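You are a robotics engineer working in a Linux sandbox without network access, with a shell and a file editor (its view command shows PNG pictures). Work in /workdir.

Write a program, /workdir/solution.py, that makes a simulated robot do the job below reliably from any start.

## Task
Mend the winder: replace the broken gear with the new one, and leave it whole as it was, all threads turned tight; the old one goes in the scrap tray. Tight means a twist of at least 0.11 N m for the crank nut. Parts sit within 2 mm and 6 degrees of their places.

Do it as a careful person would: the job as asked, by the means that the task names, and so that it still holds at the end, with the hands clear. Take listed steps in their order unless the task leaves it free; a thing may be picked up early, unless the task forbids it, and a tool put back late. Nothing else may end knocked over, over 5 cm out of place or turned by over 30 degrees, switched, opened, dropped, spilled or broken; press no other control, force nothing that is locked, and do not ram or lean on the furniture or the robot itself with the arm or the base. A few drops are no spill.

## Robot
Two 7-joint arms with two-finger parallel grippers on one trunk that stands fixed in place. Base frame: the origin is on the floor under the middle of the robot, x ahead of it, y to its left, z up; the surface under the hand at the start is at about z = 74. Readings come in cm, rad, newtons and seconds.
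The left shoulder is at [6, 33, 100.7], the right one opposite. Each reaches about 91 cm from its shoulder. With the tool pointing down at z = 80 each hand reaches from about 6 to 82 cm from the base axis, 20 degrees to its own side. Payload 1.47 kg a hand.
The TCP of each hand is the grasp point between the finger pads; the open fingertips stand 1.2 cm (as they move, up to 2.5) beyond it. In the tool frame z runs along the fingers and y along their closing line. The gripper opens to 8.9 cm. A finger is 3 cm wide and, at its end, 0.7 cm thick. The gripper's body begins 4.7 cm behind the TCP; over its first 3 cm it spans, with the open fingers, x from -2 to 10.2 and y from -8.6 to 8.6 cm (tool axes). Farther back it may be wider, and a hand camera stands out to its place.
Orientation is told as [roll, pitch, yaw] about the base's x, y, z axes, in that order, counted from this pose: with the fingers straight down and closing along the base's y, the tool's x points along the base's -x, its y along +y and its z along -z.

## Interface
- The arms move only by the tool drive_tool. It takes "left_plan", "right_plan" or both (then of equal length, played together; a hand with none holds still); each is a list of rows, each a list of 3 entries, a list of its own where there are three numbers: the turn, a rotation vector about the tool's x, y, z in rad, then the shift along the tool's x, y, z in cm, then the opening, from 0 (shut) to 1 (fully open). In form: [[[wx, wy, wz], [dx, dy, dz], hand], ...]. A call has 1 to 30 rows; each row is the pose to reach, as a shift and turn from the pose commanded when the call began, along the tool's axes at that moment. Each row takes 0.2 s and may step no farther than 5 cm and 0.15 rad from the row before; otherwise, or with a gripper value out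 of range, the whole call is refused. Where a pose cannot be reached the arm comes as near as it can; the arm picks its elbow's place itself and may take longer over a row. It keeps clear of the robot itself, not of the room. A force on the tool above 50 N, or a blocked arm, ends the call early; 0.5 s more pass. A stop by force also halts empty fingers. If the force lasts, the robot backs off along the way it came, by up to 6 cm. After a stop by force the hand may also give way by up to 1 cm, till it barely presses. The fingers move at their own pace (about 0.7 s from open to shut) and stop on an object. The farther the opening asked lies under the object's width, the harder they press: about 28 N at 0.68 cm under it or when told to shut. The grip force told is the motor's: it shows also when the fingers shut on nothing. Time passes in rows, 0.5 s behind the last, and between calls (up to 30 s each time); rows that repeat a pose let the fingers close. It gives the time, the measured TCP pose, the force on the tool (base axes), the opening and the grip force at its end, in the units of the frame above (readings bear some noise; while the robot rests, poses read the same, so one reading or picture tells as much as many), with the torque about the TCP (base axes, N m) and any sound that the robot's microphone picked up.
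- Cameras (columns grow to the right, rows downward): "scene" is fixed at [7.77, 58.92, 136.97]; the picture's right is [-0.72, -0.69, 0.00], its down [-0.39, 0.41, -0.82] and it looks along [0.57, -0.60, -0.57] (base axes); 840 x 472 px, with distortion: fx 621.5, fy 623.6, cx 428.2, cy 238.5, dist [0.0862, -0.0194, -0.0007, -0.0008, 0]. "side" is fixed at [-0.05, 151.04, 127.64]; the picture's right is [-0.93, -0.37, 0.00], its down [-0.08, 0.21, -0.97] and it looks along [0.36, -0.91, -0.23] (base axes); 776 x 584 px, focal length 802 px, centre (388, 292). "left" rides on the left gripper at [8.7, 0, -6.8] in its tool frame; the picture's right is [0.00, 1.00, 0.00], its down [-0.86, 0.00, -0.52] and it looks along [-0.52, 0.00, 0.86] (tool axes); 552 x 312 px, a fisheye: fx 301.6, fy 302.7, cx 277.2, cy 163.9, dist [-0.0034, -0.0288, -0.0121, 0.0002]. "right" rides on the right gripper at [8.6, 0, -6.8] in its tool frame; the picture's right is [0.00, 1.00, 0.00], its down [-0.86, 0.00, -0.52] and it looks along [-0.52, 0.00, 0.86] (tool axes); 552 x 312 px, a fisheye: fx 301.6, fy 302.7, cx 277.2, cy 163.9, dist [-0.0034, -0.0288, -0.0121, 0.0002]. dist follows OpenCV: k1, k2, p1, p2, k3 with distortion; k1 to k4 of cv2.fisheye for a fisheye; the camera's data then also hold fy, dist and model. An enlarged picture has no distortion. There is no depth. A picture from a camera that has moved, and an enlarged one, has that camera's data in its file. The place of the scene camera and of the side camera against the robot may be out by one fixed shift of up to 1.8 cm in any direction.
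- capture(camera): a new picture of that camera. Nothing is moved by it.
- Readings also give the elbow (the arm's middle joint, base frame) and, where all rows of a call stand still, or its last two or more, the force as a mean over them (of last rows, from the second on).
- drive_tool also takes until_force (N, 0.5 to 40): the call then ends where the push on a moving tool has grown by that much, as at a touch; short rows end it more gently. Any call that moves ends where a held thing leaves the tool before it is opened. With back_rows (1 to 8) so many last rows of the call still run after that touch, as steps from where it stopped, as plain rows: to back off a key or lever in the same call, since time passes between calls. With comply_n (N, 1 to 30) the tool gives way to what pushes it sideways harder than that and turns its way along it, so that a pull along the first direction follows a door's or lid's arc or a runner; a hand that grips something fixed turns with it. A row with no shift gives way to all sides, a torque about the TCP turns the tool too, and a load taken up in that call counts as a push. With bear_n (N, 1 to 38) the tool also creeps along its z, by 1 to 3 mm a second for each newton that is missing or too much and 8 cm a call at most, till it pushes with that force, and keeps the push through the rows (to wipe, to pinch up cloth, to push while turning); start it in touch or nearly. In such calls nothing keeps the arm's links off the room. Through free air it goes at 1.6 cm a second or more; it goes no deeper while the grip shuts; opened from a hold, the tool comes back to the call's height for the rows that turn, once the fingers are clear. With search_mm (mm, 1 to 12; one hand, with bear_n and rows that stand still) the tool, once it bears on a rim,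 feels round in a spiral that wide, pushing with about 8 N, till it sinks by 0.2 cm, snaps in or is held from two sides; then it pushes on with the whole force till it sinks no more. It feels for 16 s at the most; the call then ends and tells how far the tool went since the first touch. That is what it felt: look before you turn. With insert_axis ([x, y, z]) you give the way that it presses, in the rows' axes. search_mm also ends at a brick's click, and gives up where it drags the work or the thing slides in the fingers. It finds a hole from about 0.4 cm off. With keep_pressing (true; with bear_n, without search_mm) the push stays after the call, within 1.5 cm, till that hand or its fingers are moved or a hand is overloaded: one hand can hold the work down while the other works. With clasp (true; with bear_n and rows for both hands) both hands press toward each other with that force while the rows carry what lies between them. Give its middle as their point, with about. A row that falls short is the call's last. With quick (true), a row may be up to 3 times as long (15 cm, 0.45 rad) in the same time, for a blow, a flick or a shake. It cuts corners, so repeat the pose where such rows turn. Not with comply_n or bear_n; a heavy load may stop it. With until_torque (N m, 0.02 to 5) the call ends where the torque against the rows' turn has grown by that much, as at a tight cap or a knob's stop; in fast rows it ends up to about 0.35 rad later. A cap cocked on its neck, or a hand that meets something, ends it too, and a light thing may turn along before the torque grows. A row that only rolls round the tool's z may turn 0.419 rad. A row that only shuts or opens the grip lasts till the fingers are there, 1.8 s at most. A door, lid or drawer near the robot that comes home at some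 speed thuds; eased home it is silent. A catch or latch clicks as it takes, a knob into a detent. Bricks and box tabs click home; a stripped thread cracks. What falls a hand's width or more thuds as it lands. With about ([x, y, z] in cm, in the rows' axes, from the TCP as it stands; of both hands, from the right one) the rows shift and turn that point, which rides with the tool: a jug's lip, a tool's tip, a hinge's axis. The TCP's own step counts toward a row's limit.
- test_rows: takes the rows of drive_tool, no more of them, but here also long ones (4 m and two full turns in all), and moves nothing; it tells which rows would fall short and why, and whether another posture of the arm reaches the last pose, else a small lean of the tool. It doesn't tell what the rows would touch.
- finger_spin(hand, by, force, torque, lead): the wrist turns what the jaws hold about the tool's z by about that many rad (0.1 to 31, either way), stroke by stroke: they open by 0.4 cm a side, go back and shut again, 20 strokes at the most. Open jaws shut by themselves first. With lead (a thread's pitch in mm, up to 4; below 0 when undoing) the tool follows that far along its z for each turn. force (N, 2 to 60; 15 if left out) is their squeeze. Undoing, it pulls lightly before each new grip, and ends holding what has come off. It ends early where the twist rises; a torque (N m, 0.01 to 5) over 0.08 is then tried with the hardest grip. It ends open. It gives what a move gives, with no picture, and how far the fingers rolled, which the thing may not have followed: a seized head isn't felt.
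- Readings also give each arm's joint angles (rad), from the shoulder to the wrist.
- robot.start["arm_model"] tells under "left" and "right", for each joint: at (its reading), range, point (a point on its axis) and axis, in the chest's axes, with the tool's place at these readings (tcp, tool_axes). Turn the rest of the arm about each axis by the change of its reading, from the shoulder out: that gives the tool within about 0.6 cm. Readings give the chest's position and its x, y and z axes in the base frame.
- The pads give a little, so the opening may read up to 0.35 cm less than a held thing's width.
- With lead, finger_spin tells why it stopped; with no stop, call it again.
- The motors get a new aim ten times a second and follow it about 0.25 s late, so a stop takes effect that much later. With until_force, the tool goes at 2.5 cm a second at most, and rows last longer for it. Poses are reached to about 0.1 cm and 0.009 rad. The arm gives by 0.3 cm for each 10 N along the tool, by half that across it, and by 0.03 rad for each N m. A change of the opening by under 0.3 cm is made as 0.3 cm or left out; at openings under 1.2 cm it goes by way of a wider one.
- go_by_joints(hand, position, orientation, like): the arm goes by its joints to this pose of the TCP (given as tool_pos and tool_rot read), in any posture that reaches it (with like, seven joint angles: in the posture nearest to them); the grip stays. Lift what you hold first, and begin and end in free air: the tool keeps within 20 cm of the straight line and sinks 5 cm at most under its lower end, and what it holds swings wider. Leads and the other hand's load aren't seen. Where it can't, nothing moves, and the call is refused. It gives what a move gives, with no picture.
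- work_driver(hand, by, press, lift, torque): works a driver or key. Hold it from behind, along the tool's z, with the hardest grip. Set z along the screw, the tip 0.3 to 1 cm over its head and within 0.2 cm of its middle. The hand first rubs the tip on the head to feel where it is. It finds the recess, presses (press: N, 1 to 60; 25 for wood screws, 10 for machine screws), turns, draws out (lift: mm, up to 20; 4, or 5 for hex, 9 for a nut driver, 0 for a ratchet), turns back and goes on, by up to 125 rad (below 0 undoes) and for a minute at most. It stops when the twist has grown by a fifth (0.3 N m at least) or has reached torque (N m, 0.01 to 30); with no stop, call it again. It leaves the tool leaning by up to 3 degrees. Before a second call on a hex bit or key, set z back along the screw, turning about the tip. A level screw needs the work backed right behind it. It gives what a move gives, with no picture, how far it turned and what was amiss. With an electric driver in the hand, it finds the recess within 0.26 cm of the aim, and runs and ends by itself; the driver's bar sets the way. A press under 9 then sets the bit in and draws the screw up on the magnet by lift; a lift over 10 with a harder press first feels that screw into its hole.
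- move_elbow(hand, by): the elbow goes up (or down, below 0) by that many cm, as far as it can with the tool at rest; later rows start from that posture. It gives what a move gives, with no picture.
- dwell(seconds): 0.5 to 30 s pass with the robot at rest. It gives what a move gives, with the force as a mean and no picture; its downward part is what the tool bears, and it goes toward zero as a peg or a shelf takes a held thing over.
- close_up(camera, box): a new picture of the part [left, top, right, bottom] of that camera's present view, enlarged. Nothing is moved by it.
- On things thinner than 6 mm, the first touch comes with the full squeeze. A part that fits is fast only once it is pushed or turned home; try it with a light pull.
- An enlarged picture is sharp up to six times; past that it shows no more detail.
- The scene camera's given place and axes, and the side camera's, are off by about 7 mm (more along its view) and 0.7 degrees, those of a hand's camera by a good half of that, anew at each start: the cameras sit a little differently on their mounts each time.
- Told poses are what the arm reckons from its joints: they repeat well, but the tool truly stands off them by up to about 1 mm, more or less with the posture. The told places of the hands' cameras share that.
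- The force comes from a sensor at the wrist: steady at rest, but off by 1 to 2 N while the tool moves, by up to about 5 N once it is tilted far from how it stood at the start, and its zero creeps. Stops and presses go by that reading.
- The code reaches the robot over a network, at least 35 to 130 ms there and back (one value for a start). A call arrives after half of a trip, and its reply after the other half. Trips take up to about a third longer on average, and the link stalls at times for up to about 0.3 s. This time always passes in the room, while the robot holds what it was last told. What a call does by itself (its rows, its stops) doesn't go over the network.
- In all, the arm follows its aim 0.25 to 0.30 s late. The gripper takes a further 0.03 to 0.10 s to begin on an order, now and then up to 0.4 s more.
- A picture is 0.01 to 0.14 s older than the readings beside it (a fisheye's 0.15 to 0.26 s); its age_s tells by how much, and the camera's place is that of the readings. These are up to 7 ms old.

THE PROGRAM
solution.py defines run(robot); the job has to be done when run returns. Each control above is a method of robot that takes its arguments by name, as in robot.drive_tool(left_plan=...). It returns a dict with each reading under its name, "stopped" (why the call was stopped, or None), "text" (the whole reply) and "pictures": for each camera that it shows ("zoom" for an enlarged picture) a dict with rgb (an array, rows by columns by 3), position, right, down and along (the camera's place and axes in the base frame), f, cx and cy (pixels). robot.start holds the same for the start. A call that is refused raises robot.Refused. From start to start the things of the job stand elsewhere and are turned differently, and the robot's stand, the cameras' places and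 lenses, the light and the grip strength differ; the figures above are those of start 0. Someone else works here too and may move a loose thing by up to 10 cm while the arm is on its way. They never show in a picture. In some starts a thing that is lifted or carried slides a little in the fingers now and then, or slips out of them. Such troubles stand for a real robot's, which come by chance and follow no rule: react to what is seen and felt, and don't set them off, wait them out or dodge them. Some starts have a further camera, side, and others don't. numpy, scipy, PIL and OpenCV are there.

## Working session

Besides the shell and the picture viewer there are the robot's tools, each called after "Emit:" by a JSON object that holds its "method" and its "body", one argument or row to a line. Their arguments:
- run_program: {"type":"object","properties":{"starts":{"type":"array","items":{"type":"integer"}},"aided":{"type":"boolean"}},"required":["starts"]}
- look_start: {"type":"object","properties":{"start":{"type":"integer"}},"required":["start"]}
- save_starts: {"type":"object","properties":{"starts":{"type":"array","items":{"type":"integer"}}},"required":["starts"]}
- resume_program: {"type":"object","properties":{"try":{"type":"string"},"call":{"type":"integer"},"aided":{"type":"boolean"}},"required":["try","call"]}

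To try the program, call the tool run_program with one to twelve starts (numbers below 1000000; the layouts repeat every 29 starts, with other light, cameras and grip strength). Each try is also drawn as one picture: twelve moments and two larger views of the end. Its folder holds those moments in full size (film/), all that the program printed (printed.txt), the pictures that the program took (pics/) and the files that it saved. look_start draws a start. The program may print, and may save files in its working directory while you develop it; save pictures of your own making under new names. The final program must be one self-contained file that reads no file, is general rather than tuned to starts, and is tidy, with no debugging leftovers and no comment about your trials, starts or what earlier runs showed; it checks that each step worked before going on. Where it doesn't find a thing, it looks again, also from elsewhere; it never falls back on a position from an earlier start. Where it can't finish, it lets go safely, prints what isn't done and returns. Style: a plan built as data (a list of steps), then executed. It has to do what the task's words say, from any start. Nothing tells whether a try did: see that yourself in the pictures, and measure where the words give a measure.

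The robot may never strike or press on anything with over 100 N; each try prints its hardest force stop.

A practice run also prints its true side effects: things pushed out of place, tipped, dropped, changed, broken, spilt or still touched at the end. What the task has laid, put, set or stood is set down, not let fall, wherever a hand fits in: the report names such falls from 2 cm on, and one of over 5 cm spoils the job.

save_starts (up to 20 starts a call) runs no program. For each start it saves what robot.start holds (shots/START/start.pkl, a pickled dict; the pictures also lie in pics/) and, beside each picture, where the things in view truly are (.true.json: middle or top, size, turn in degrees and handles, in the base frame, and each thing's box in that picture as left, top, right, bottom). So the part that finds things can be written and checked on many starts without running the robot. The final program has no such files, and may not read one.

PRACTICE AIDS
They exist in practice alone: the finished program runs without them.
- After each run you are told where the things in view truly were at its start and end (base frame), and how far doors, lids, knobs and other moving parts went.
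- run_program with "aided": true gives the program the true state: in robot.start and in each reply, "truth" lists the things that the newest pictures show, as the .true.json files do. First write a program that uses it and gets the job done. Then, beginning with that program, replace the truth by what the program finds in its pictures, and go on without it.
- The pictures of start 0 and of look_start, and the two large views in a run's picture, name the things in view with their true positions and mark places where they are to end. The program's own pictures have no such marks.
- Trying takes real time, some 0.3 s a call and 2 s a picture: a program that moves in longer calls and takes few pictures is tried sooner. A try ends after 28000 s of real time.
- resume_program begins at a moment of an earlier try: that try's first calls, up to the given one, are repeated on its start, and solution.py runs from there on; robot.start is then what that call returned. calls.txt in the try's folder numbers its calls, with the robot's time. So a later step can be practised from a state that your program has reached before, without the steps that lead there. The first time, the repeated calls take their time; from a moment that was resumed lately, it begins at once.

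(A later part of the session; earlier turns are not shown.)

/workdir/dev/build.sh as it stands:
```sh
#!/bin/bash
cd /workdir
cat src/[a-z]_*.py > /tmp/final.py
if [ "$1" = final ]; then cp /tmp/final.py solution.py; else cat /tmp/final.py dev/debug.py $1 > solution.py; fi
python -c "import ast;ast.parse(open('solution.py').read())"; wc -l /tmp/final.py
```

```bash
cd /workdir; sed -n 262,436p src/f_job.py
```

```text
ATTEMPTS = 12
ROOMS = (0, -0.4)  # cm between the fingers and the coarse terrain: as a rule, and at a pinch
SKEWS = (0, 0.3, -0.3, 0.6, -0.6)  # rad that closing fingers may have to swing a toppled part round
SQUEEZE = 0.75  # cm that the opening is asked under a part's width
TIGHT = 0.2  # N m
PLAY = 0.23  # rad that the cone turns either way from the middle of its play before the crank follows


class Mender(Lookout):
    """Takes parts off the winder and puts them on."""

    tight = centred = False

    def admits(self, hand, tool, part, terrain, room=None):
        """Whether the hand can stand at that pose, with that much room (if asked) for its spread fingers."""
        return (hand.reaches(tool) and hand.reaches(raised(tool, 4))
                and terrain.clearance(apply(tool, palm_shape(part.spread).cloud), 0.8) > 0.5
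                and (room is None or terrain.clearance(apply(tool, finger_shape(part.spread).cloud), room) > -0.05))

    def choose_grasp(self, part, goals):
        """The hand and grasp to take the part with, and the goal (if any) that it then reaches."""
        terrain, options = self.bench.terrain(part), []
        loose = part not in self.bench.base.riders
        for room, grasps in itertools.product(ROOMS, (part.grasps, part.pinch_grasps)):
            for grasp, hand in itertools.product(grasps(), self.hands):
                tool = part.pose @ grasp.arrival
                if self.admits(hand, tool, part, terrain, room if loose else None):
                    cost = 10 * grasp.drawback + 0.2 * abs(hand.yaw_to(tool)) + 1.5 * (hand is not self.active)
                    options.append((cost + 20, hand, grasp, None))
                    for rank, goal in enumerate(goals if grasp.drawback < 0.3 else []):
                        if self.admits(hand, goal @ grasp.pose, part, terrain):
                            turn = abs(hand.wrist(goal @ grasp.pose) - hand.wrist(tool))
                            options.append((cost + 0.5 * turn + 0.5 * min(rank, 1), hand, grasp, goal))
            if options:
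                return min(options, key=lambda option: option[0])[1:]
        raise Trouble(f"no hand can get at the {part.name}")

    def approach(self, hand, part, grasp):
        """Brings the spread fingers down about the part, after a last look from just above it."""
        bench = self.bench
        if not hand.calibrated and not self.calibrate(hand, bench.base if part in bench.base.riders else part):
            raise Trouble(f"the {hand.name} camera does not show the {part.name}")
        hand.open_to(part.spread)
        terrain = bench.terrain()
        self.travel(hand, terrain.above(backed(part.pose @ grasp.arrival, 4.5), hand.hull(), gap=0.3))
        target = bench.base if part in bench.base.riders else part
        best = self.best_fit(target, [hand.picture(target.corners())], False)
        if best.score < (0.25 if distance(best.pose, target.pose) < 0.4 else 0.45):
            target.sure = False
            raise Trouble(f"the {target.name} is not where it was")
        if tilt_of(target.pose) < 0.1 or distance(best.pose, target.pose) > 1:
            target.move_to(best.pose)
        tool = part.pose @ grasp.arrival
        hand.glide(backed(tool, 3.5))
        if hand.glide(tool, 0.35, until_force=5):
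            return
        if distance(hand.pose, tool) > 0.55:
            hand.missed += [tool] if target is part else []
            raise Trouble(f"the fingers met something above the {part.name}")
        hand.glide(backed(hand.aim, 0.1))

    def take(self, hand, part, grasp):
        self.approach(hand, part, grasp)
        hand.open_to(grasp.width - SQUEEZE)
        if abs(hand.opening - grasp.width) > 0.35:
            part.found = False
            raise Trouble(f"the fingers did not close on the {part.name}")
        short = (inverse(hand.pose) @ part.pose @ grasp.arrival)[2, 3]
        hand.hold(part, inverse(backed(grasp.pose, short)))
        self.lift(hand, part)

    def lift(self, hand, part):
        """Draws the held part straight up, clear of its guides."""
        bench = self.bench
        over = math.hypot(*(part.pose - bench.base.pose @ part.seat)[:2, 3]) < 1
        rise = bench.base.pose[2, 3] + part.entry + 0.8 - part.pose[2, 3] if over else 1.0
        bench.unmount(part)
        start = hand.aim
        if not hand.glide(raised(start, max(rise, 0.3)), 0.4, until_force=9):
            hand.glide(start, 0.2)
            self.release(hand, part)
            bench.base.sure = False
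            raise Trouble(f"the {part.name} is stuck")

    def fit_held(self, hand, view):
        """A copy of the held part that fits the picture; it is taken to have moved no more than the picture asks."""
        part, others = hand.held, self.bench.others(hand.held)
        tips = hand.pose @ placed(z=tip_length(hand.opening) - 0.5)
        slides = np.arange(0, 3.3 if hand.opening < hand.held_width - 0.14 else 1.3, 0.4)

        def fitted(sigma, slide, pitch=0.0, reach=0.35):
            pose = tips @ pose_of(rotation([0, pitch, 0])) @ placed(z=slide) @ inverse(tips) @ part.pose
            return fit(part.attempt(pose, sigma, hand.pose[:3, :3]), [view], others, reach)

        copies = [fitted(sigma, slide) for sigma in (SHIFTED_IN_HAND, TIPPED_IN_HAND) for slide in slides]
        score = best_of(copies).score
        if score < 0.62:
            swung = best_of(fitted(SWUNG_IN_HAND, slide, pitch, 0.9)
                            for slide in slides for pitch in np.linspace(-0.9, 0.9, 13))
            if swung.score > score + 0.16:
                return swung
        return next(copy for copy in copies if copy.score > score - 0.06)

    def see_held(self, hand, *landmarks):
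        """Finds how the part lies in the fingers, and in the same picture where the landmarks are."""
        part = hand.held
        view = hand.picture(np.vstack([body.corners() for body in (part, *landmarks)]))
        best = self.fit_held(hand, view)
        if best.score > 0.35:
            part.move_to(best.pose)
            hand.grasp = inverse(hand.pose) @ part.pose
        for landmark in landmarks:
            copy = self.best_fit(landmark, [view], False)
            if copy.score < 0.4:
                landmark.sure = False
                raise Trouble(f"the {landmark.name} is not where it was")
            landmark.move_to(copy.pose)

    def carry(self, hand, place, gap=None):
        """Takes the held part to that place, or over it by gap, and feels its way at the end: it may have slid down."""
        terrain = self.bench.terrain(hand.held)
        for _ in range(4):
            goal = place @ inverse(hand.grasp)
            goal = terrain.above(goal, hand.hull(), gap) if gap else goal
            route = terrain.route(hand, goal) + [goal]
            felt = sum(distance(pose, goal) < 6 for pose in route)
            hand.follow(route[:-felt])
            if hand.follow(route[-felt:], until_force=5):
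                return
            hand.glide(raised(hand.aim, 1))
            self.see_held(hand)
        raise Trouble(f"something is in the way of the {hand.held.name}")

    def release(self, hand, part):
        """Opens the fingers and draws them back from the part."""
        part.sure = False
        hand.let_go(part.spread)
        back = backed(hand.aim, 1.0)
        with contextlib.suppress(OutOfReach):
            hand.follow(between(hand.aim, back, 0.5) + [raised(back, height) for height in (1, 2, 3.5)])

    def lay(self, hand, goal, *landmarks):
        """Sets the held part down at goal, which may ride on a landmark."""
        part = hand.held
        terrain = self.bench.terrain(part)
        self.carry(hand, raised(goal, 1.5), gap=0.9)
        before = [landmark.pose for landmark in landmarks]
        self.see_held(hand, *landmarks)
        for landmark, pose in zip(landmarks, before):
            goal = landmark.pose @ inverse(pose) @ goal
        if not self.admits(hand, goal @ inverse(hand.grasp), part, terrain):
            goal = pose_of(part.pose[:3, :3], goal[:3, 3])
        hand.bring(raised(goal, part.pose[2, 3] - goal[2, 3]))
        if hand.bring(raised(goal, 0.7), 0.4, until_force=4):
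            if hand.bring(raised(goal, -0.5), 0.12, until_force=2.5):
                raise Trouble(f"nothing bears the {part.name} there")
        if part.pose[2, 3] > goal[2, 3] + 0.7:
            raise Trouble(f"something is in the way of the {part.name}")
        self.release(hand, part)

    def park(self, hand):
        """Lays the held part on a free spot, where it can well be taken in a grasp that also reaches its seat."""
        part, bench = hand.held, self.bench
        terrain = bench.terrain(part)
        upright = [grasp.pose for grasp in part.grasps() if not grasp.drawback]
        fitting = [(other, grasp) for other, grasp in itertools.product(self.hands, upright)
                   if any(self.admits(other, raised(seat, 2) @ grasp, part, terrain) and other.reaches(seat @ grasp)
                          for seat in bench.seats(part))]
        for spot in bench.spots(part):
            for turn in np.arange(0, TURN, TURN / 4) if part.period != TURN else [0]:
                goal = spot @ placed(yaw=turn)
                if self.admits(hand, goal @ inverse(hand.grasp), part, terrain, 0) and any(
                        all(self.admits(other, goal @ placed(yaw=off) @ grasp, part, terrain, 0) for off in (-0.1, 0.1))
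                        for other, grasp in fitting or itertools.product([hand], upright)):
                    return self.lay(hand, goal)
```

```bash
cd /workdir; cat src/e_bench.py; cat src/b_parts.py
```

```text
# ------------------------------------------------------------------ the things on the table

TABLE = 74.0
BLURRED_GEAR = blurred_gear_shape()
RESTING = (0.5, 0.5, 0.01, 0.001, 0.001, 0.2)
LEVEL = (0.5, 0.5, 0.5, 0.001, 0.001, 0.2)
LOOSE = (0.5, 0.5, 0.3, 0.1, 0.1, 0.2)
TUMBLED = (1.0, 1.0, 1.0, 0.3, 0.3, 0.3)
SHIFTED_IN_HAND = (0.1, 0.03, 0.1, 0.002, 0.002, 0.01)
TIPPED_IN_HAND = (0.1, 0.03, 0.1, 0.01, 0.05, 0.01)
SWUNG_IN_HAND = (0.5, 0.1, 0.5, 0.06, 0.15, 0.06)

# Where the fingertips go on an upright part, in how many equal ways, and how wide it is there.
Grip = collections.namedtuple("Grip", "x height yaw ways width")
# A place to take a part in any attitude, across its axis or endwise.
Pinch = collections.namedtuple("Pinch", "x height endwise width")
# The tool's pose in a part's frame before and after the fingers close, the part's width there, how awkward it is.
Grasp = collections.namedtuple("Grasp", "arrival pose width drawback")


class Part(Body):
    """A thing of the job. It looks the same after a turn by period (0 if round). On the winder its
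    foot lies at seat, and it is free of its guides once the foot is above entry. After a fall it may
    be tilted as far as tumble says. Seen more flatly than at glance, it looks like any straight edge.
    The fingers open to spread before they take it."""

    def __init__(self, name, shape, period, hue="any", teeth=0, seat=(0, 0, 0), entry=0.0, tumble=(0, 1),
                 glance=0.0, spread=0.0, grip=None, pinches=()):
        super().__init__(shape)
        self.name, self.period, self.hue, self.teeth = name, period, hue, teeth
        self.seat, self.entry = placed(*seat), entry
        self.attitudes, self.glance = list(attitudes(*tumble, period < TURN)), glance
        self.spread, self.grip, self.pinches = spread, grip, pinches
        self.found = self.sure = False

    @property
    def toppled(self):
        return bool(self.pinches) and tilt_of(self.pose) > 0.9

    def attempt(self, pose, sigma, axes=None):
        """A copy to be fitted from pose; a round part keeps its turn about its own axis."""
        return self.trial(pose, sigma if self.period else (*sigma[:5], 1e-4), pose[:3, :3] if axes is None else axes)

    def grasps(self):
        """The grasps by its grip, straight and pitched about the closing line."""
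        grip = self.grip
        for pitch, way in itertools.product((0, 0.2, -0.2, 0.35, -0.35, 0.5, -0.5), range(grip.ways)):
            tips = placed(grip.x, 0, grip.height + 1.1 * math.tan(abs(pitch)), grip.yaw + way * TURN / grip.ways)
            pose = backed(tips @ leaning(pitch), tip_length(grip.width))
            yield Grasp(pose, pose, grip.width, abs(pitch))

    def pinch_grasps(self, skew=0.0):
        """The grasps that close level on its pinches as it lies, and swing it round by skew as they do."""
        (x, y, z), hand = self.pose[:3, 2], (finger_shape(self.spread), palm_shape(self.spread))
        standing = abs(z) > 0.95
        for pinch in (pinch for pinch in self.pinches if not pinch.endwise or abs(z) < 0.35):
            middle = apply(self.pose, (pinch.x, 0, pinch.height))
            yaws = math.atan2(y, x) + pinch.endwise * TURN / 4 + np.arange(0, TURN, TURN / (24 if standing else 2))
            pitches = (-0.5, 0, 0.5) if standing else np.arange(-0.5, 1.0, 0.2)
            for yaw, pitch, aside, depth in itertools.product(yaws, pitches, (0, 0.6, -0.6, 1, -1), (1.0, 0.6, 0.3)):
                tool = leaning(pitch) @ placed(aside, 0, depth - tip_length(pinch.width))
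                arrival, pose = (inverse(self.pose) @ placed(*middle, yaw + turn) @ tool for turn in (skew, 0))
                if not any(Body(shape, arrival).holds(self.shape.cloud, 0.1).any() for shape in hand):
                    yield Grasp(arrival, pose, pinch.width, 2 + pitch ** 2 + 2 * aside ** 2 - 1.5 * depth)


class Bench:
    """What is known of the board and the things on it. The parts on the winder ride on its base."""

    def __init__(self):
        gear = dict(period=TURN / 4, teeth=32, seat=(0, 0, 1.85), entry=6.5, tumble=(0.9, 0.22),
                    glance=0.2, spread=3.2, grip=Grip(0, 2.15, 0, 4, 1.41))
        self.parts = {part.name: part for part in [
            Part("winder", base_shape(), TURN),
            Part("scrap tray", tray_shape(), TURN / 2),
            Part("idler", idler_shape(), TURN / 16, seat=(IDLER_X, 0, 1.85)),
            Part("pinion", pinion_shape(), TURN / 4, teeth=12, seat=(PINION_X, 0, 1.85)),
            Part("broken gear", gear_shape(), hue="yellow", **gear),
            Part("new gear", gear_shape(), hue="pale", **gear),
            Part("guard", guard_shape(), TURN, "pale", seat=(0, 0, 3.05), entry=6.5, tumble=(0.66, 0.22),
                 glance=0.45, spread=2.8, grip=Grip(-4.79, 0.65, TURN / 4, 2, 1.01)),
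            Part("crank", crank_shape(), TURN, "red", seat=(0, 0, 3.78), entry=6.5, tumble=(math.pi, 0.52),
                 spread=3.4, grip=Grip(3.1, 0.25, 0, 2, 1.76),
                 pinches=[Pinch(3.9, 2.9, False, 1.5), Pinch(1.0, 0.6, True, 1.1)]),
            Part("nut", nut_shape(), 0, "yellow", seat=(0, 0, 5.35), entry=6.5, tumble=(math.pi, 0.39),
                 spread=3.4, grip=Grip(0, 0.28, 0, 12, 2.04),
                 pinches=[Pinch(0, 0.8, False, 2.04), Pinch(0, 0.7, True, 1.4)]),
            Part("cone", cone_shape(), 0, "pale", seat=(PINION_X, 0, 3.78), entry=5.2, tumble=(1.85, 0.26),
                 spread=6.0, grip=Grip(0, 5.45, 0, 12, 3.59), pinches=[Pinch(0, 5.6, False, 3.75)])]}
        on_long_edge = [pose_of(rotation([side * tilt, 0, 0])) for side in (1, -1) for tilt in (0.88, 1.1, 1.32)]
        self.parts["guard"].attitudes += on_long_edge
        self.board = Body(board_shape(), placed(60, 0, TABLE, -TURN / 4), (2, 2, 0.02, 0.001, 0.001, 0.2))
        self.base, self.tray = self.parts["winder"], self.parts["scrap tray"]
        for part in self.parts.values():
            if part.seat[2, 3] and part.name != "new gear":
                part.move_to(part.seat)
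                self.mount(part)
                part.found = part.sure = True

    def mount(self, part):
        self.unmount(part)
        self.base.riders.append(part)

    def unmount(self, part):
        self.base.riders = [rider for rider in self.base.riders if rider is not part]

    def others(self, *parts):
        """The found things but these, each standing for itself alone."""
        left_out = [member for part in parts if part for member in part.members()]
        return [Body(part.shape, part.pose) for part in self.parts.values() if part.found and part not in left_out]

    def terrain(self, *without):
        return Terrain(self.board, self.others(*without))

    def from_board(self, points):
        """How far the points lie from the board's middle, along it and away from the robot."""
        return np.moveaxis((points[..., :2] - self.board.pose[:2, 3]) @ self.board.pose[:2, :2], -1, 0)

    def on_board(self, points, margin=0.0):
        x, y = np.abs(self.from_board(points))
        return (x < 33 - margin) & (y < 12 - margin)

    def on_table(self, points):
        """Which points lie over the stretch of table about the board, in front of the leaflet."""
        x, y = self.from_board(points)
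        return (np.abs(x) < 50) & (y > -41) & (y < 17)

    def in_tray(self, part):
        x, y, _ = apply(inverse(self.tray.pose), part.pose[:3, 3])
        return self.tray.found and part is not self.tray and max(abs(x), abs(y)) < 5.5

    def resting(self, part, pose):
        """That pose laid flat on the tray, the board or the table, whichever lies under its middle."""
        flat = part.trial(levelled(pose))
        middle = flat.middle()
        level = self.board.pose[2, 3] + 0.8 * self.on_board(middle)
        if part is not self.tray and self.in_tray(flat):
            level = self.tray.pose[2, 3] + 0.4
        return placed(*pose[:2, 3], level, yaw_of(pose))

    def has_room(self, part, pose):
        """Whether the part could be about at that pose without lying in the table or in another thing."""
        cores = apply(pose, part.shape.cores)
        inside = sum(other.holds(cores) for other in self.others(part)) > 0
        return np.mean(inside) < 0.25 and cores[:, 2].min() > self.board.pose[2, 3] - 2 and self.on_table(cores).any()

    def seats(self, part):
        """The poses in which the part sits on the winder, its first one first."""
        seat = self.base.pose @ part.seat
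        wheel = {"new gear": "idler", "crank": "new gear", "cone": "pinion"}.get(part.name)
        if wheel:
            turn = yaw_of(inverse(self.base.pose) @ self.parts[wheel].pose)
            turn, period = (-turn / 2, TURN / 32) if wheel == "idler" else (turn, TURN / 4)
            seat = seat @ placed(yaw=wrapped(turn - yaw_of(part.seat), period))
        ways = {"new gear": 4, "cone": 4, "nut": 12}.get(part.name, 1)
        return [seat @ placed(yaw=way * TURN / ways) for way in range(ways)]

    def off_seat(self, part):
        """How far the part lies from its seat: sideways, upwards, and by its tilt."""
        relative = inverse(self.base.pose @ part.seat) @ part.pose
        return math.hypot(*relative[:2, 3]), relative[2, 3], tilt_of(relative)

    def is_seated(self, part):
        shifts = apply(inverse(self.base.pose @ part.seat) @ part.pose, part.shape.cloud) - part.shape.cloud
        return self.off_seat(part)[0] < 0.4 and np.abs(shifts[:, 2]).max() < 0.55

    def spots(self, part):
        """Free places to lay the part down, first those that are near and not behind anything tall."""
        guard, table = self.parts["guard"], self.board.pose[2, 3]
        kept_free = itertools.islice(self.spots(guard), 1) if part is not guard and guard in self.base.riders else []
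        terrain = Terrain(self.board, self.others(part) + [Body(guard.shape, pose) for pose in kept_free])
        outline = Body(part.shape).corners()
        middle = placed(*-(outline.min(axis=0) + outline.max(axis=0))[:2] / 2)
        yaws = [yaw_of(part.pose)] + [yaw_of(self.board.pose) + k * TURN / 4 for k in range(4) if part.period == TURN]
        tall = [other for other in self.parts.values() if other.found and other is not part
                and other not in self.base.members() and "cone" in (part.name, other.name)]
        home, options = part.trial(self.base.pose @ part.seat).middle(), []
        for place in apply(self.board.pose, [(x, y, 0) for x in range(-32, 33, 2) for y in range(-22, 11, 2)]):
            if all(np.linalg.norm((other.middle() - place)[:2]) > 15 for other in tall):
                hurdle = terrain.height(np.linspace(home, place, 20), np.ptp(outline[:, 1]) / 2 + 1).max() - table
                away = np.linalg.norm((place - self.base.middle())[:2])
                cost = away + 12 * (not self.on_board(place)) + 3 * max(hurdle, 8)
                options += [(cost + 2 * abs(wrapped(yaw - yaws[0])), placed(*place, yaw) @ middle) for yaw in yaws]
        for _, pose in sorted(options, key=lambda option: option[0]):
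            points = apply(pose, part.shape.cloud)
            lift = 0.8 * self.on_board(points, -2.0 if part is guard else 0.5).all()
            if (terrain.height(points, 1.2).max() < table + lift + 0.1
                    and terrain.height(points, 2.8).max() < table + 0.9 and self.from_board(points)[1].min() > -27):
                yield raised(pose, lift)


# ------------------------------------------------------------------ the parts, each with its foot at z = 0

PINS = [(3.8, 3.8), (3.8, -3.8), (-11.38, 3.3), (-11.38, -3.3)]
IDLER_X, PINION_X = -6.04, -9.58


def base_shape():
    shape = Shape(0.2, 0.4)
    shape.solid(rectangle(-13.75, 5.4, 5.4, 1.2), 0, 1.65)
    shape.rim(rectangle(-13.75, 5.4, 5.4, 1.2), 1.65)
    for x, y in PINS:
        shape.solid(circle(0.5, x, y, corners=8), 1.8, 3.05)
        shape.solid(circle(0.3, x, y, corners=8), 3.05, 3.75)
        shape.rim(circle(0.5, x, y), 3.05)
        shape.rim(circle(0.2, x, y), 3.75)
    shape.rim(circle(0.9), 1.86)
    shape.solid(circle(0.39, corners=12), 1.9, 5.3)
    shape.rim(circle(0.4), 5.3)
    shape.round(0.3, 5.3, 6.4)
    shape.rim(circle(0.2), 6.5)
    shape.rim(circle(0.38, IDLER_X), 2.9)
    shape.rim(circle(0.37, PINION_X), 5.15)
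    shape.solid(rectangle(-15.0, -14.5, 0.2), 3.0, 9.0)
    shape.solid(rectangle(-15.0, -14.5, 0.8), 9.0, 10.6)
    return shape


def blurred_gear_shape():
    shape = Shape(0.3, 0.4)
    shape.round(4.05, 0, 1.0)
    shape.rim(circle(4.05), 0)
    shape.skyline(circle(4.0), 1.0)
    shape.round(1.0, 1.0, 3.2)
    return shape


def gear_shape():
    shape = Shape(0.13, 0.065)
    shape.rim(toothed(32, [(3.68, 0.21), (4.0, 0.15), (4.24, 0.06)]), 1.0)
    shape.solid(circle(3.7), 0, 1.0)
    shape.round(1.09, 1.0, 1.88)
    shape.rim(circle(1.09), 1.88)
    shape.block(square(1.4), 1.9, 3.26)
    shape.rim(circle(0.43), 3.28)
    return shape


def idler_shape():
    shape = Shape(0.13)
    shape.rim(toothed(16, [(1.68, 0.21), (2.0, 0.15), (2.24, 0.06)], TURN / 32), 1.0)
    shape.solid(circle(1.7), 0, 1.0)
    return shape


def pinion_shape():
    shape = Shape(0.1)
    shape.rim(toothed(12, [(1.18, 0.21), (1.5, 0.15), (1.74, 0.06)]), 1.0)
    shape.solid(circle(1.2), 0, 1.0)
    shape.round(1.09, 1.0, 1.88)
    shape.rim(circle(1.09), 1.88)
    shape.block(square(1.4), 1.9, 3.26)
    shape.rim(circle(0.43), 3.28)
    return shape


def guard_shape():
    shape = Shape(0.2, 0.25)
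    outline = rectangle(-12.38, 4.8, 4.8, 1.0)
    shape.solid(outline, 0, 0.3)
    shape.rim(outline, 0)
    shape.skyline(outline, 0.3)
    shape.solid(rectangle(-5.29, -4.29, 2.0), 0.3, 1.8)
    shape.rim(rectangle(-5.29, -4.29, 2.0), 1.75)
    for x, y in PINS:
        shape.rim(circle(0.4, x, y), 0.3)
    for x in (0, PINION_X):
        shape.rim(circle(1.2, x), 0.3)
    return shape


def crank_shape():
    shape = Shape(0.1)
    neck = math.asin(0.9 / 1.4)
    outline = np.vstack([circle(1.4, 0, 0, neck, TURN - neck), circle(0.9, 3.9, 0, -TURN / 4, TURN / 4, 12)])
    shape.rim(outline, 0.07, 1.14)
    shape.rim(square(1.46), 0.05, 1.15)
    shape.round(1.4, 0.06, 1.14)
    shape.round(0.9, 0.06, 1.14, 3.9)
    shape.solid(rectangle(0, 3.9, 0.9), 0.06, 1.14)
    shape.round(0.75, 1.6, 3.7, 3.9)
    shape.round(0.75, 3.7, 4.2, 3.9, top=0.45)
    shape.skyline(circle(0.45, 3.9), 4.2)
    return shape


def nut_shape():
    shape = Shape(0.06, 0.07)
    shape.round(1.08, 0.38, 1.3)
    shape.solid(circle(0.7, corners=12), 0, 1.4)
    shape.solid(circle(1.03, corners=16), 1.3, 1.4)
    shape.rim(circle(1.08), 0.38)
    shape.rim(circle(1.03), 1.4)
    shape.rim(circle(0.33), *3 * (0, 1.4))  # counted thrice: the bore tells best which way up it lies
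    shape.rim(circle(0.42), 0)
    shape.rim(circle(0.71), 0, 0.37)
    return shape


def cone_shape():
    shape = Shape(0.18, 0.14)
    shape.round(2.1, 0, 1.7)
    shape.rim(circle(2.1), 0)
    shape.solid(circle(3.6, corners=24), 1.7, 1.9)
    shape.rim(circle(3.61, corners=48), 1.68)
    shape.skyline(circle(3.61, corners=48), 1.9)
    shape.round(2.1, 1.9, 9.1, top=1.5)
    shape.rim(circle(2.1), 1.9)
    shape.rim(circle(1.5), 9.1)
    shape.solid(circle(1.5, corners=16), 9.1, 9.5, circle(1.2, corners=16))
    shape.rim(circle(1.2), 9.5)
    return shape


def tray_shape():
    shape = Shape(0.3, 0.25)
    shape.skyline(rectangle(-5.8, 5.8, 5.6, 1.0), 1.9)
    shape.rim(rectangle(-5.5, 5.5, 5.3, 0.8), 1.95)
    shape.rim(rectangle(-5.75, 5.75, 5.55, 1.0), 0.1)
    shape.solid(rectangle(-5.75, 5.75, 5.55, 1.0), 0, 0.4)
    for side in (-1, 1):
        shape.solid(rectangle(-0.1, 0.1, 5.3) + (side * 5.65, 0), 0, 1.9)
        shape.solid(rectangle(-5.5, 5.5, 0.1) + (0, side * 5.45), 0, 1.9)
    return shape


def board_shape():
    shape = Shape(0.8, 0.7)
    shape.solid(rectangle(-33, 33, 12), 0, 0.8)
    shape.rim(rectangle(-33, 33, 12), 0)
    shape.skyline(rectangle(-33, 33, 12), 0.8)
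    return shape


def tip_length(opening):
    """How far the fingertips stand beyond the TCP."""
    return float(np.interp(opening, [0, 1.2, 2.2, 4, 6, 7.5, 8.9], [2.41, 2.5, 2.52, 2.41, 2.13, 1.75, 1.24]))


@functools.lru_cache
def finger_shape(opening):
    """Both fingers, in the tool's frame."""
    shape, tip = Shape(1.0), tip_length(opening)
    for side in (-1, 1):
        for half_width, inner, outer, back, front in [(1.5, 0, 0.72, -5.0, 0), (1.2, 0.6, 1.3, -6.0, -1.4),
                                                      (1.4, 0.6, 2.2, -8.0, -3.9)]:
            outline = rectangle(-half_width, half_width, (outer - inner) / 2)
            shape.solid(outline + (0, side * (opening + inner + outer) / 2), tip + back, tip + front)
    return shape


@functools.lru_cache
def palm_shape(opening):
    """The fingers' links, the gripper's body, the camera and the wrist, in the tool's frame."""
    shape, outer = Shape(1.0), min(opening / 2 + 5, 8.6)
    for side in (-1, 1):
        link = rectangle(-0.8, 0.8, 1.5) + (0, side * (outer - 1.5))
        knuckle = square(1.6) + (0, side * (opening / 2 + 1.5))
        shape.solid(link, -4.7, -2.5, knuckle)
        shape.solid(link, -9.0, -4.7)
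    shape.solid(rectangle(-3.8, 3.8, 5.2), -14.0, -4.7, rectangle(-2.2, 2.2, 5.2))
    shape.solid(rectangle(-5.8, -2.8, 1.9), -12.5, -6.8)
    shape.solid(rectangle(6.6, 11.0, 1.8), -11.0, -4.7)
    shape.solid(circle(5.6, corners=12), -23.0, -14.0)
    shape.solid(circle(12.5, corners=16), -23.5, -23.0)
    return shape
```

```bash
cd /workdir; cat src/d_hand.py
```

```text
# ------------------------------------------------------------------ the hands

DOWN = pose_of(np.diag([-1.0, 1.0, -1.0]))
WIDEST = 8.88
LONGEST = 63.0


class Failure(Exception):
    """The job cannot be finished."""


class Trouble(Exception):
    """Something went wrong that a new look and another attempt may mend."""


class OutOfReach(Trouble):
    """An arm fell short of a pose."""


def yaw_and_lean(tool):
    upright = tool @ DOWN
    yaw = yaw_of(upright)
    return yaw, rotation_vector(rotation(-UP * yaw) @ upright[:3, :3])


def leaning(pitch):
    """The tool pointing down, but pitched about its closing line; above 0 that lifts its camera."""
    return DOWN @ pose_of(rotation([0, pitch, 0]))


def backed(tool, length):
    return tool @ placed(z=-length)


def between(start, end, step, turn_step=0.12):
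    """Poses from just after start to end, in even steps."""
    turn = rotation_vector(start[:3, :3].T @ end[:3, :3])
    count = max(1, math.ceil(distance(start, end) / step), math.ceil(np.linalg.norm(turn) / turn_step))
    return [pose_of(start[:3, :3] @ rotation(turn * share), start[:3, 3] + (end - start)[:3, 3] * share)
            for share in np.arange(1, count + 1) / count]


class Hand:
    """One arm: its readings, the pose last commanded (aim), its camera, and what it holds."""

    def __init__(self, robot, name):
        self.robot, self.name, self.readings = robot, name, robot.start
        self.aim, self.width = self.pose, WIDEST
        self.held, self.grasp, self.held_width = None, None, 0.0
        arm, picture = robot.start["arm_model"][name], robot.start["pictures"][name]
        self.shoulder = np.array(robot.start["chest position"]) + arm["point"][0]
        self.wrist_sign = -np.sign(np.dot(arm["axis"][6], np.array(arm["tool_axes"])[:, 2]))
        axes = Rotation.from_matrix(np.column_stack([picture["right"], picture["down"], picture["along"]]))
        self.camera = inverse(self.pose) @ pose_of(axes.as_matrix(), picture["position"])
        self.mount, self.calibrated = np.eye(4), False
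        self.missed, self.stalled = [], False
        self.first_view = self.view_of(picture)

    @property
    def pose(self):
        axes = Rotation.from_euler("xyz", self.readings[self.name + "_tool_rot"]).as_matrix()
        return pose_of(axes, self.readings[self.name + "_tool_pos"]) @ DOWN

    @property
    def opening(self):
        return self.readings[self.name + "_opening"]

    @property
    def force(self):
        return np.array(self.readings[self.name + "_ft_force"])

    @property
    def joints(self):
        return self.readings[self.name + "_joint angles"]

    @property
    def cramped(self):
        swing, lift, roll = self.joints[:3]
        return self.stalled or abs(swing) + abs(roll) > 2.4 or (lift < -0.25 and abs(roll) > 0.3)

    def azimuth(self, tool):
        x, y, _ = apply(tool, (0, 0, -27)) - self.shoulder
        return math.atan2(y, x)

    def wrist(self, tool):
        """How far the last joint stands from its lower stop at that pose; a full turn brings the upper."""
        return (yaw_and_lean(tool)[0] - self.azimuth(tool)) % TURN

    def yaw_to(self, tool):
        """The turn about the vertical that brings the tool there without crossing the last joint's stop."""
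        told = math.pi + self.wrist_sign * self.joints[6]
        now = told + wrapped(self.wrist(self.aim) - told)
        return self.wrist(tool) - now + self.azimuth(tool) - self.azimuth(self.aim)

    def stretch(self, tool):
        """How far the wrist stands from the shoulder at that pose."""
        flange = apply(tool, (0, 0, -24.7)) - self.shoulder
        along = flange @ tool[:3, 2]
        return math.hypot(along, math.sqrt(flange @ flange - along ** 2) - 7.6)

    def drawn_in(self, tool):
        """That pose, moved level towards the shoulder if the arm is too short for it."""
        inwards = unit((self.shoulder - tool[:3, 3]) * (1, 1, 0))
        return placed(*inwards * 1.1 * max(0, self.stretch(tool) - LONGEST)) @ tool

    def reaches(self, tool):
        return (26 < self.stretch(tool) < LONGEST and 0.5 < self.wrist(tool) < TURN - 0.5
                and all(np.linalg.norm(twist(tool, pose) * (1, 1, 1, 20, 20, 20)) > 3.5 for pose in self.missed))

    def hull(self, opening=None):
        """Points of the hand and of what it holds, in the tool's frame."""
        opening = round(self.opening, 1) if opening is None else opening
        clouds = [palm_shape(opening).cloud, finger_shape(opening).cloud]
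        return np.vstack(clouds + ([apply(self.grasp, self.held.shape.cloud)] if self.held else []))

    def use(self, control, **arguments):
        """Calls one of the robot's controls, and sees from its reply whether the held part is still there."""
        try:
            reply = self.readings = control(**arguments)
        except self.robot.Refused as refusal:
            raise Trouble(f"the {self.name} arm refused a move ({refusal})") from refusal
        if self.held:
            self.held.move_to(self.pose @ self.grasp)
            if self.opening < self.held_width - 0.45 or "left the tool" in (reply["stopped"] or ""):
                part, self.held, self.aim = self.held, None, self.pose
                part.found = part.sure = False
                raise Trouble(f"the {part.name} slipped out of the {self.name} hand")
        return reply

    def play(self, poses, **options):
        steps = [inverse(self.aim) @ pose for pose in poses]
        rows = [[rotation_vector(step[:3, :3]).tolist(), step[:3, 3].tolist(), self.width / WIDEST] for step in steps]
        return self.use(self.robot.drive_tool, **{self.name + "_plan": rows}, **options)

    def feel_in(self):
        """Bears down lightly and feels round till what it holds sinks onto its guide."""
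        self.play([self.aim], bear_n=5, search_mm=2, insert_axis=(-self.aim[2, :3]).tolist())
        self.aim = self.pose

    def drive(self, poses, **options):
        """Plays up to 30 poses; False if a touch ended it early."""
        start, reply = self.aim, self.play(poses, **options)
        end, pose = poses[-1], self.pose
        if reply["stopped"] and "row's line" in reply["stopped"]:
            way = unit((end - start)[:3, 3])
            line = min([start, *poses], key=lambda row: distance(row, pose))
            self.aim = pose_of(line[:3, :3], line[:3, 3] + way * (way @ (pose - line)[:3, 3]))
        elif reply["stopped"]:
            self.aim = pose
            raise Trouble(f"the {self.name} arm was stopped: {reply['stopped']}")
        elif distance(pose, end) > (0.25 if "out of reach" in reply["text"] else 1):
            self.aim, self.stalled = pose, True
            self.missed.append(end)
            raise OutOfReach(f"the {self.name} arm fell short")
        elif np.linalg.norm(self.force) < 1.8:
            self.aim = pose_of(rotation(0.3 * rotation_vector(pose[:3, :3] @ end[:3, :3].T)) @ end[:3, :3],
                               0.7 * end[:3, 3] + 0.3 * pose[:3, 3])
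        else:
            self.aim = end
        return not reply["stopped"]

    def follow(self, poses, **options):
        while poses:
            turned = np.cumsum([np.linalg.norm(rotation_vector(a[:3, :3].T @ b[:3, :3]))
                                for a, b in zip([self.aim, *poses], poses[:30])])
            count = int(np.sum(turned < 2.6))
            if not self.drive(poses[:count], **options):
                return False
            poses = poses[count:]
        return True

    def glide(self, goal, step=1.5, **options):
        return self.follow(between(self.aim, goal, step), **options)

    def bring(self, goal, step=1.5, **options):
        """Glides so that the held part goes straight to goal."""
        poses = between(self.aim @ self.grasp, goal, step)
        return self.follow([pose @ inverse(self.grasp) for pose in poses], **options)

    def open_to(self, width):
        if abs(width - self.width) > 0.01 or abs(width - self.opening) > 0.3:
            self.width = width
            self.drive([self.aim])

    def hold(self, part, grasp):
        """Notes that the part now lies in the fingers, at grasp in the tool's frame."""
        self.held, self.grasp, self.held_width = part, grasp, self.opening
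        part.move_to(self.pose @ grasp)

    def let_go(self, width):
        self.held = None
        self.open_to(width)

    def repose(self):
        """Keeps the tool's pose, but takes the posture in which the shoulder swings freely ahead, if it can."""
        self.stalled = False
        with contextlib.suppress(Trouble):
            self.use(self.robot.go_by_joints, hand=self.name, position=self.readings[self.name + "_tool_pos"],
                     orientation=self.readings[self.name + "_tool_rot"],
                     like=[0, 0.3, 0, self.joints[3], 0, *self.joints[5:]])
            self.aim = self.pose

    def spin(self, **options):
        reply = self.use(self.robot.finger_spin, hand=self.name, **options)
        self.aim, self.width = self.pose, self.opening
        return reply["stopped"] or "", reply["fingers rolled"]

    def view_of(self, picture):
        return View(picture, self.pose @ self.camera, self.mount, Body(finger_shape(self.opening), self.pose))

    def picture(self, points=None):
        """A new picture, enlarged on the given points."""
        if points is None:
            reply = self.robot.capture(camera=self.name)
        else:
            lens = self.first_view
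            pixels = lens.project(apply(lens.told @ inverse(self.pose @ self.camera), points))
            limits = np.array(lens.rgb.shape[1::-1])
            low, high = np.clip(pixels.min(axis=0) - 12, 0, limits), np.clip(pixels.max(axis=0) + 12, 0, limits)
            size = np.minimum(np.clip((high - low).max(), 120, 420), limits)
            corner = np.clip((low + high - size) / 2, 0, limits - size)
            reply = self.robot.close_up(camera=self.name, box=[int(v) for v in (*corner, *(corner + size))])
        return self.view_of(reply["pictures"][self.name if points is None else "zoom"])


# ------------------------------------------------------------------ the room

class Terrain:
    """The height of everything known on the table; behind the board it rises, as the leaflet does."""

    CELL = 0.4
    GRID = np.dstack(np.meshgrid(np.arange(0, 120, CELL), np.arange(-90, 90, CELL)))

    def __init__(self, board, bodies):
        behind = (self.GRID - board.pose[:2, 3]) @ board.pose[:2, 1] - 16.5
        ramp = board.pose[2, 3] + np.clip(1.9 * behind, 0, 30)
        tops = np.zeros(ramp.shape, np.float32)
        solids = [apply(body.pose, corners) for body in [board, *bodies] for corners, _ in body.shape.solids]
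        for corners in sorted(solids, key=lambda corners: corners[:, 2].max()):
            cv2.fillConvexPoly(tops, cv2.convexHull(self.cells(corners)), float(corners[:, 2].max()))
        self.heights = {0: np.maximum(tops, ramp).astype(np.float32)}

    def cells(self, points):
        cells = np.round((points[..., :2] - self.GRID[0, 0]) / self.CELL)
        return np.clip(cells, 0, np.array(self.GRID.shape[1::-1]) - 1).astype(np.int32)

    def height(self, points, margin=0.0):
        """The greatest height within margin of each point; with a margin below 0, the least."""
        reach = round(margin / self.CELL)
        if reach not in self.heights:
            disc = cv2.getStructuringElement(cv2.MORPH_ELLIPSE, (2 * abs(reach) + 1,) * 2)
            self.heights[reach] = (cv2.dilate if reach > 0 else cv2.erode)(self.heights[0], disc)
        cells = self.cells(np.asarray(points))
        return self.heights[reach][cells[..., 1], cells[..., 0]]

    def clearance(self, points, margin=1.2):
        return float(np.min(points[:, 2] - self.height(points, margin)))

    def above(self, tool, hull, gap=0.9, least=0.0):
        """The tool's pose raised till the hull clears everything by gap."""
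        return raised(tool, max(least, gap - self.clearance(apply(tool, hull))))

    def route(self, hand, goal):
        """Poses from the hand's aim to goal that pass over everything, and no higher than they must."""
        start, hull, step = hand.aim, hand.hull(), 2.2 if hand.held else 3.5
        (yaw, lean), (_, goal_lean), turn = yaw_and_lean(start), yaw_and_lean(goal), hand.yaw_to(goal)
        count = math.ceil(max(1, distance(start, goal) / step, (abs(turn) + np.linalg.norm(goal_lean - lean)) / 0.12))
        line = [pose_of(rotation(UP * (yaw + turn * share)) @ rotation(lean + (goal_lean - lean) * share),
                        start[:3, 3] + (goal - start)[:3, 3] * share) @ DOWN for share in np.linspace(0, 1, count + 1)]
        line = [hand.drawn_in(pose) for pose in line]
        needed = [self.above(pose, hull, gap=0.8)[2, 3] for pose in line]
        poses = [start]
        for i, pose in enumerate(line):
            height = min(max(needed[:i + 2]), max(needed[max(i - 1, 0):]))
            if i or height > start[2, 3] + 0.1:
                poses += between(poses[-1], raised(pose, height - pose[2, 3]), step + 0.3, 0.125)
        return poses[1:] + between(poses[-1], goal, step)
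```

```bash
cd /workdir; awk 'length>120' src/*.py; dev/build.sh final; cp -r src bak/src_final1; cp solution.py bak/solution_final1.py; grep -n "open(\|truth\|savez\|imwrite\|pickle\|\.save(" solution.py; sed -n 1,40p solution.py; python -m pyflakes solution.py 2>&1 | head
```

```text
1860 /tmp/final.py
"""Mends the winder: takes it apart, scraps the broken gear, fits the new one and puts it together again.

Things are found by fitting models of their edges to the pictures of the hands' cameras. PLAN, at the end,
lists the steps; each is repeated till a new look shows that it is done.
"""
import collections
import contextlib
import functools
import itertools
import math

import cv2
import numpy as np
from numpy.linalg import inv as inverse
from scipy import fft
from scipy.spatial import ConvexHull
from scipy.spatial.transform import Rotation

TURN = 2 * math.pi
UP = np.array([0.0, 0.0, 1.0])


# ------------------------------------------------------------------ poses (4 x 4, cm)

def pose_of(axes=np.eye(3), position=(0, 0, 0)):
    pose = np.eye(4)
    pose[:3, :3], pose[:3, 3] = axes, position
    return pose


def rotation(vector):
    return Rotation.from_rotvec(np.array(vector, float)).as_matrix()


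def rotation_vector(axes):
    return Rotation.from_matrix(axes).as_rotvec()


def placed(x=0.0, y=0.0, z=0.0, yaw=0.0):
    return pose_of(rotation(UP * yaw), (x, y, z))
python3.13: No module named pyflakes
```

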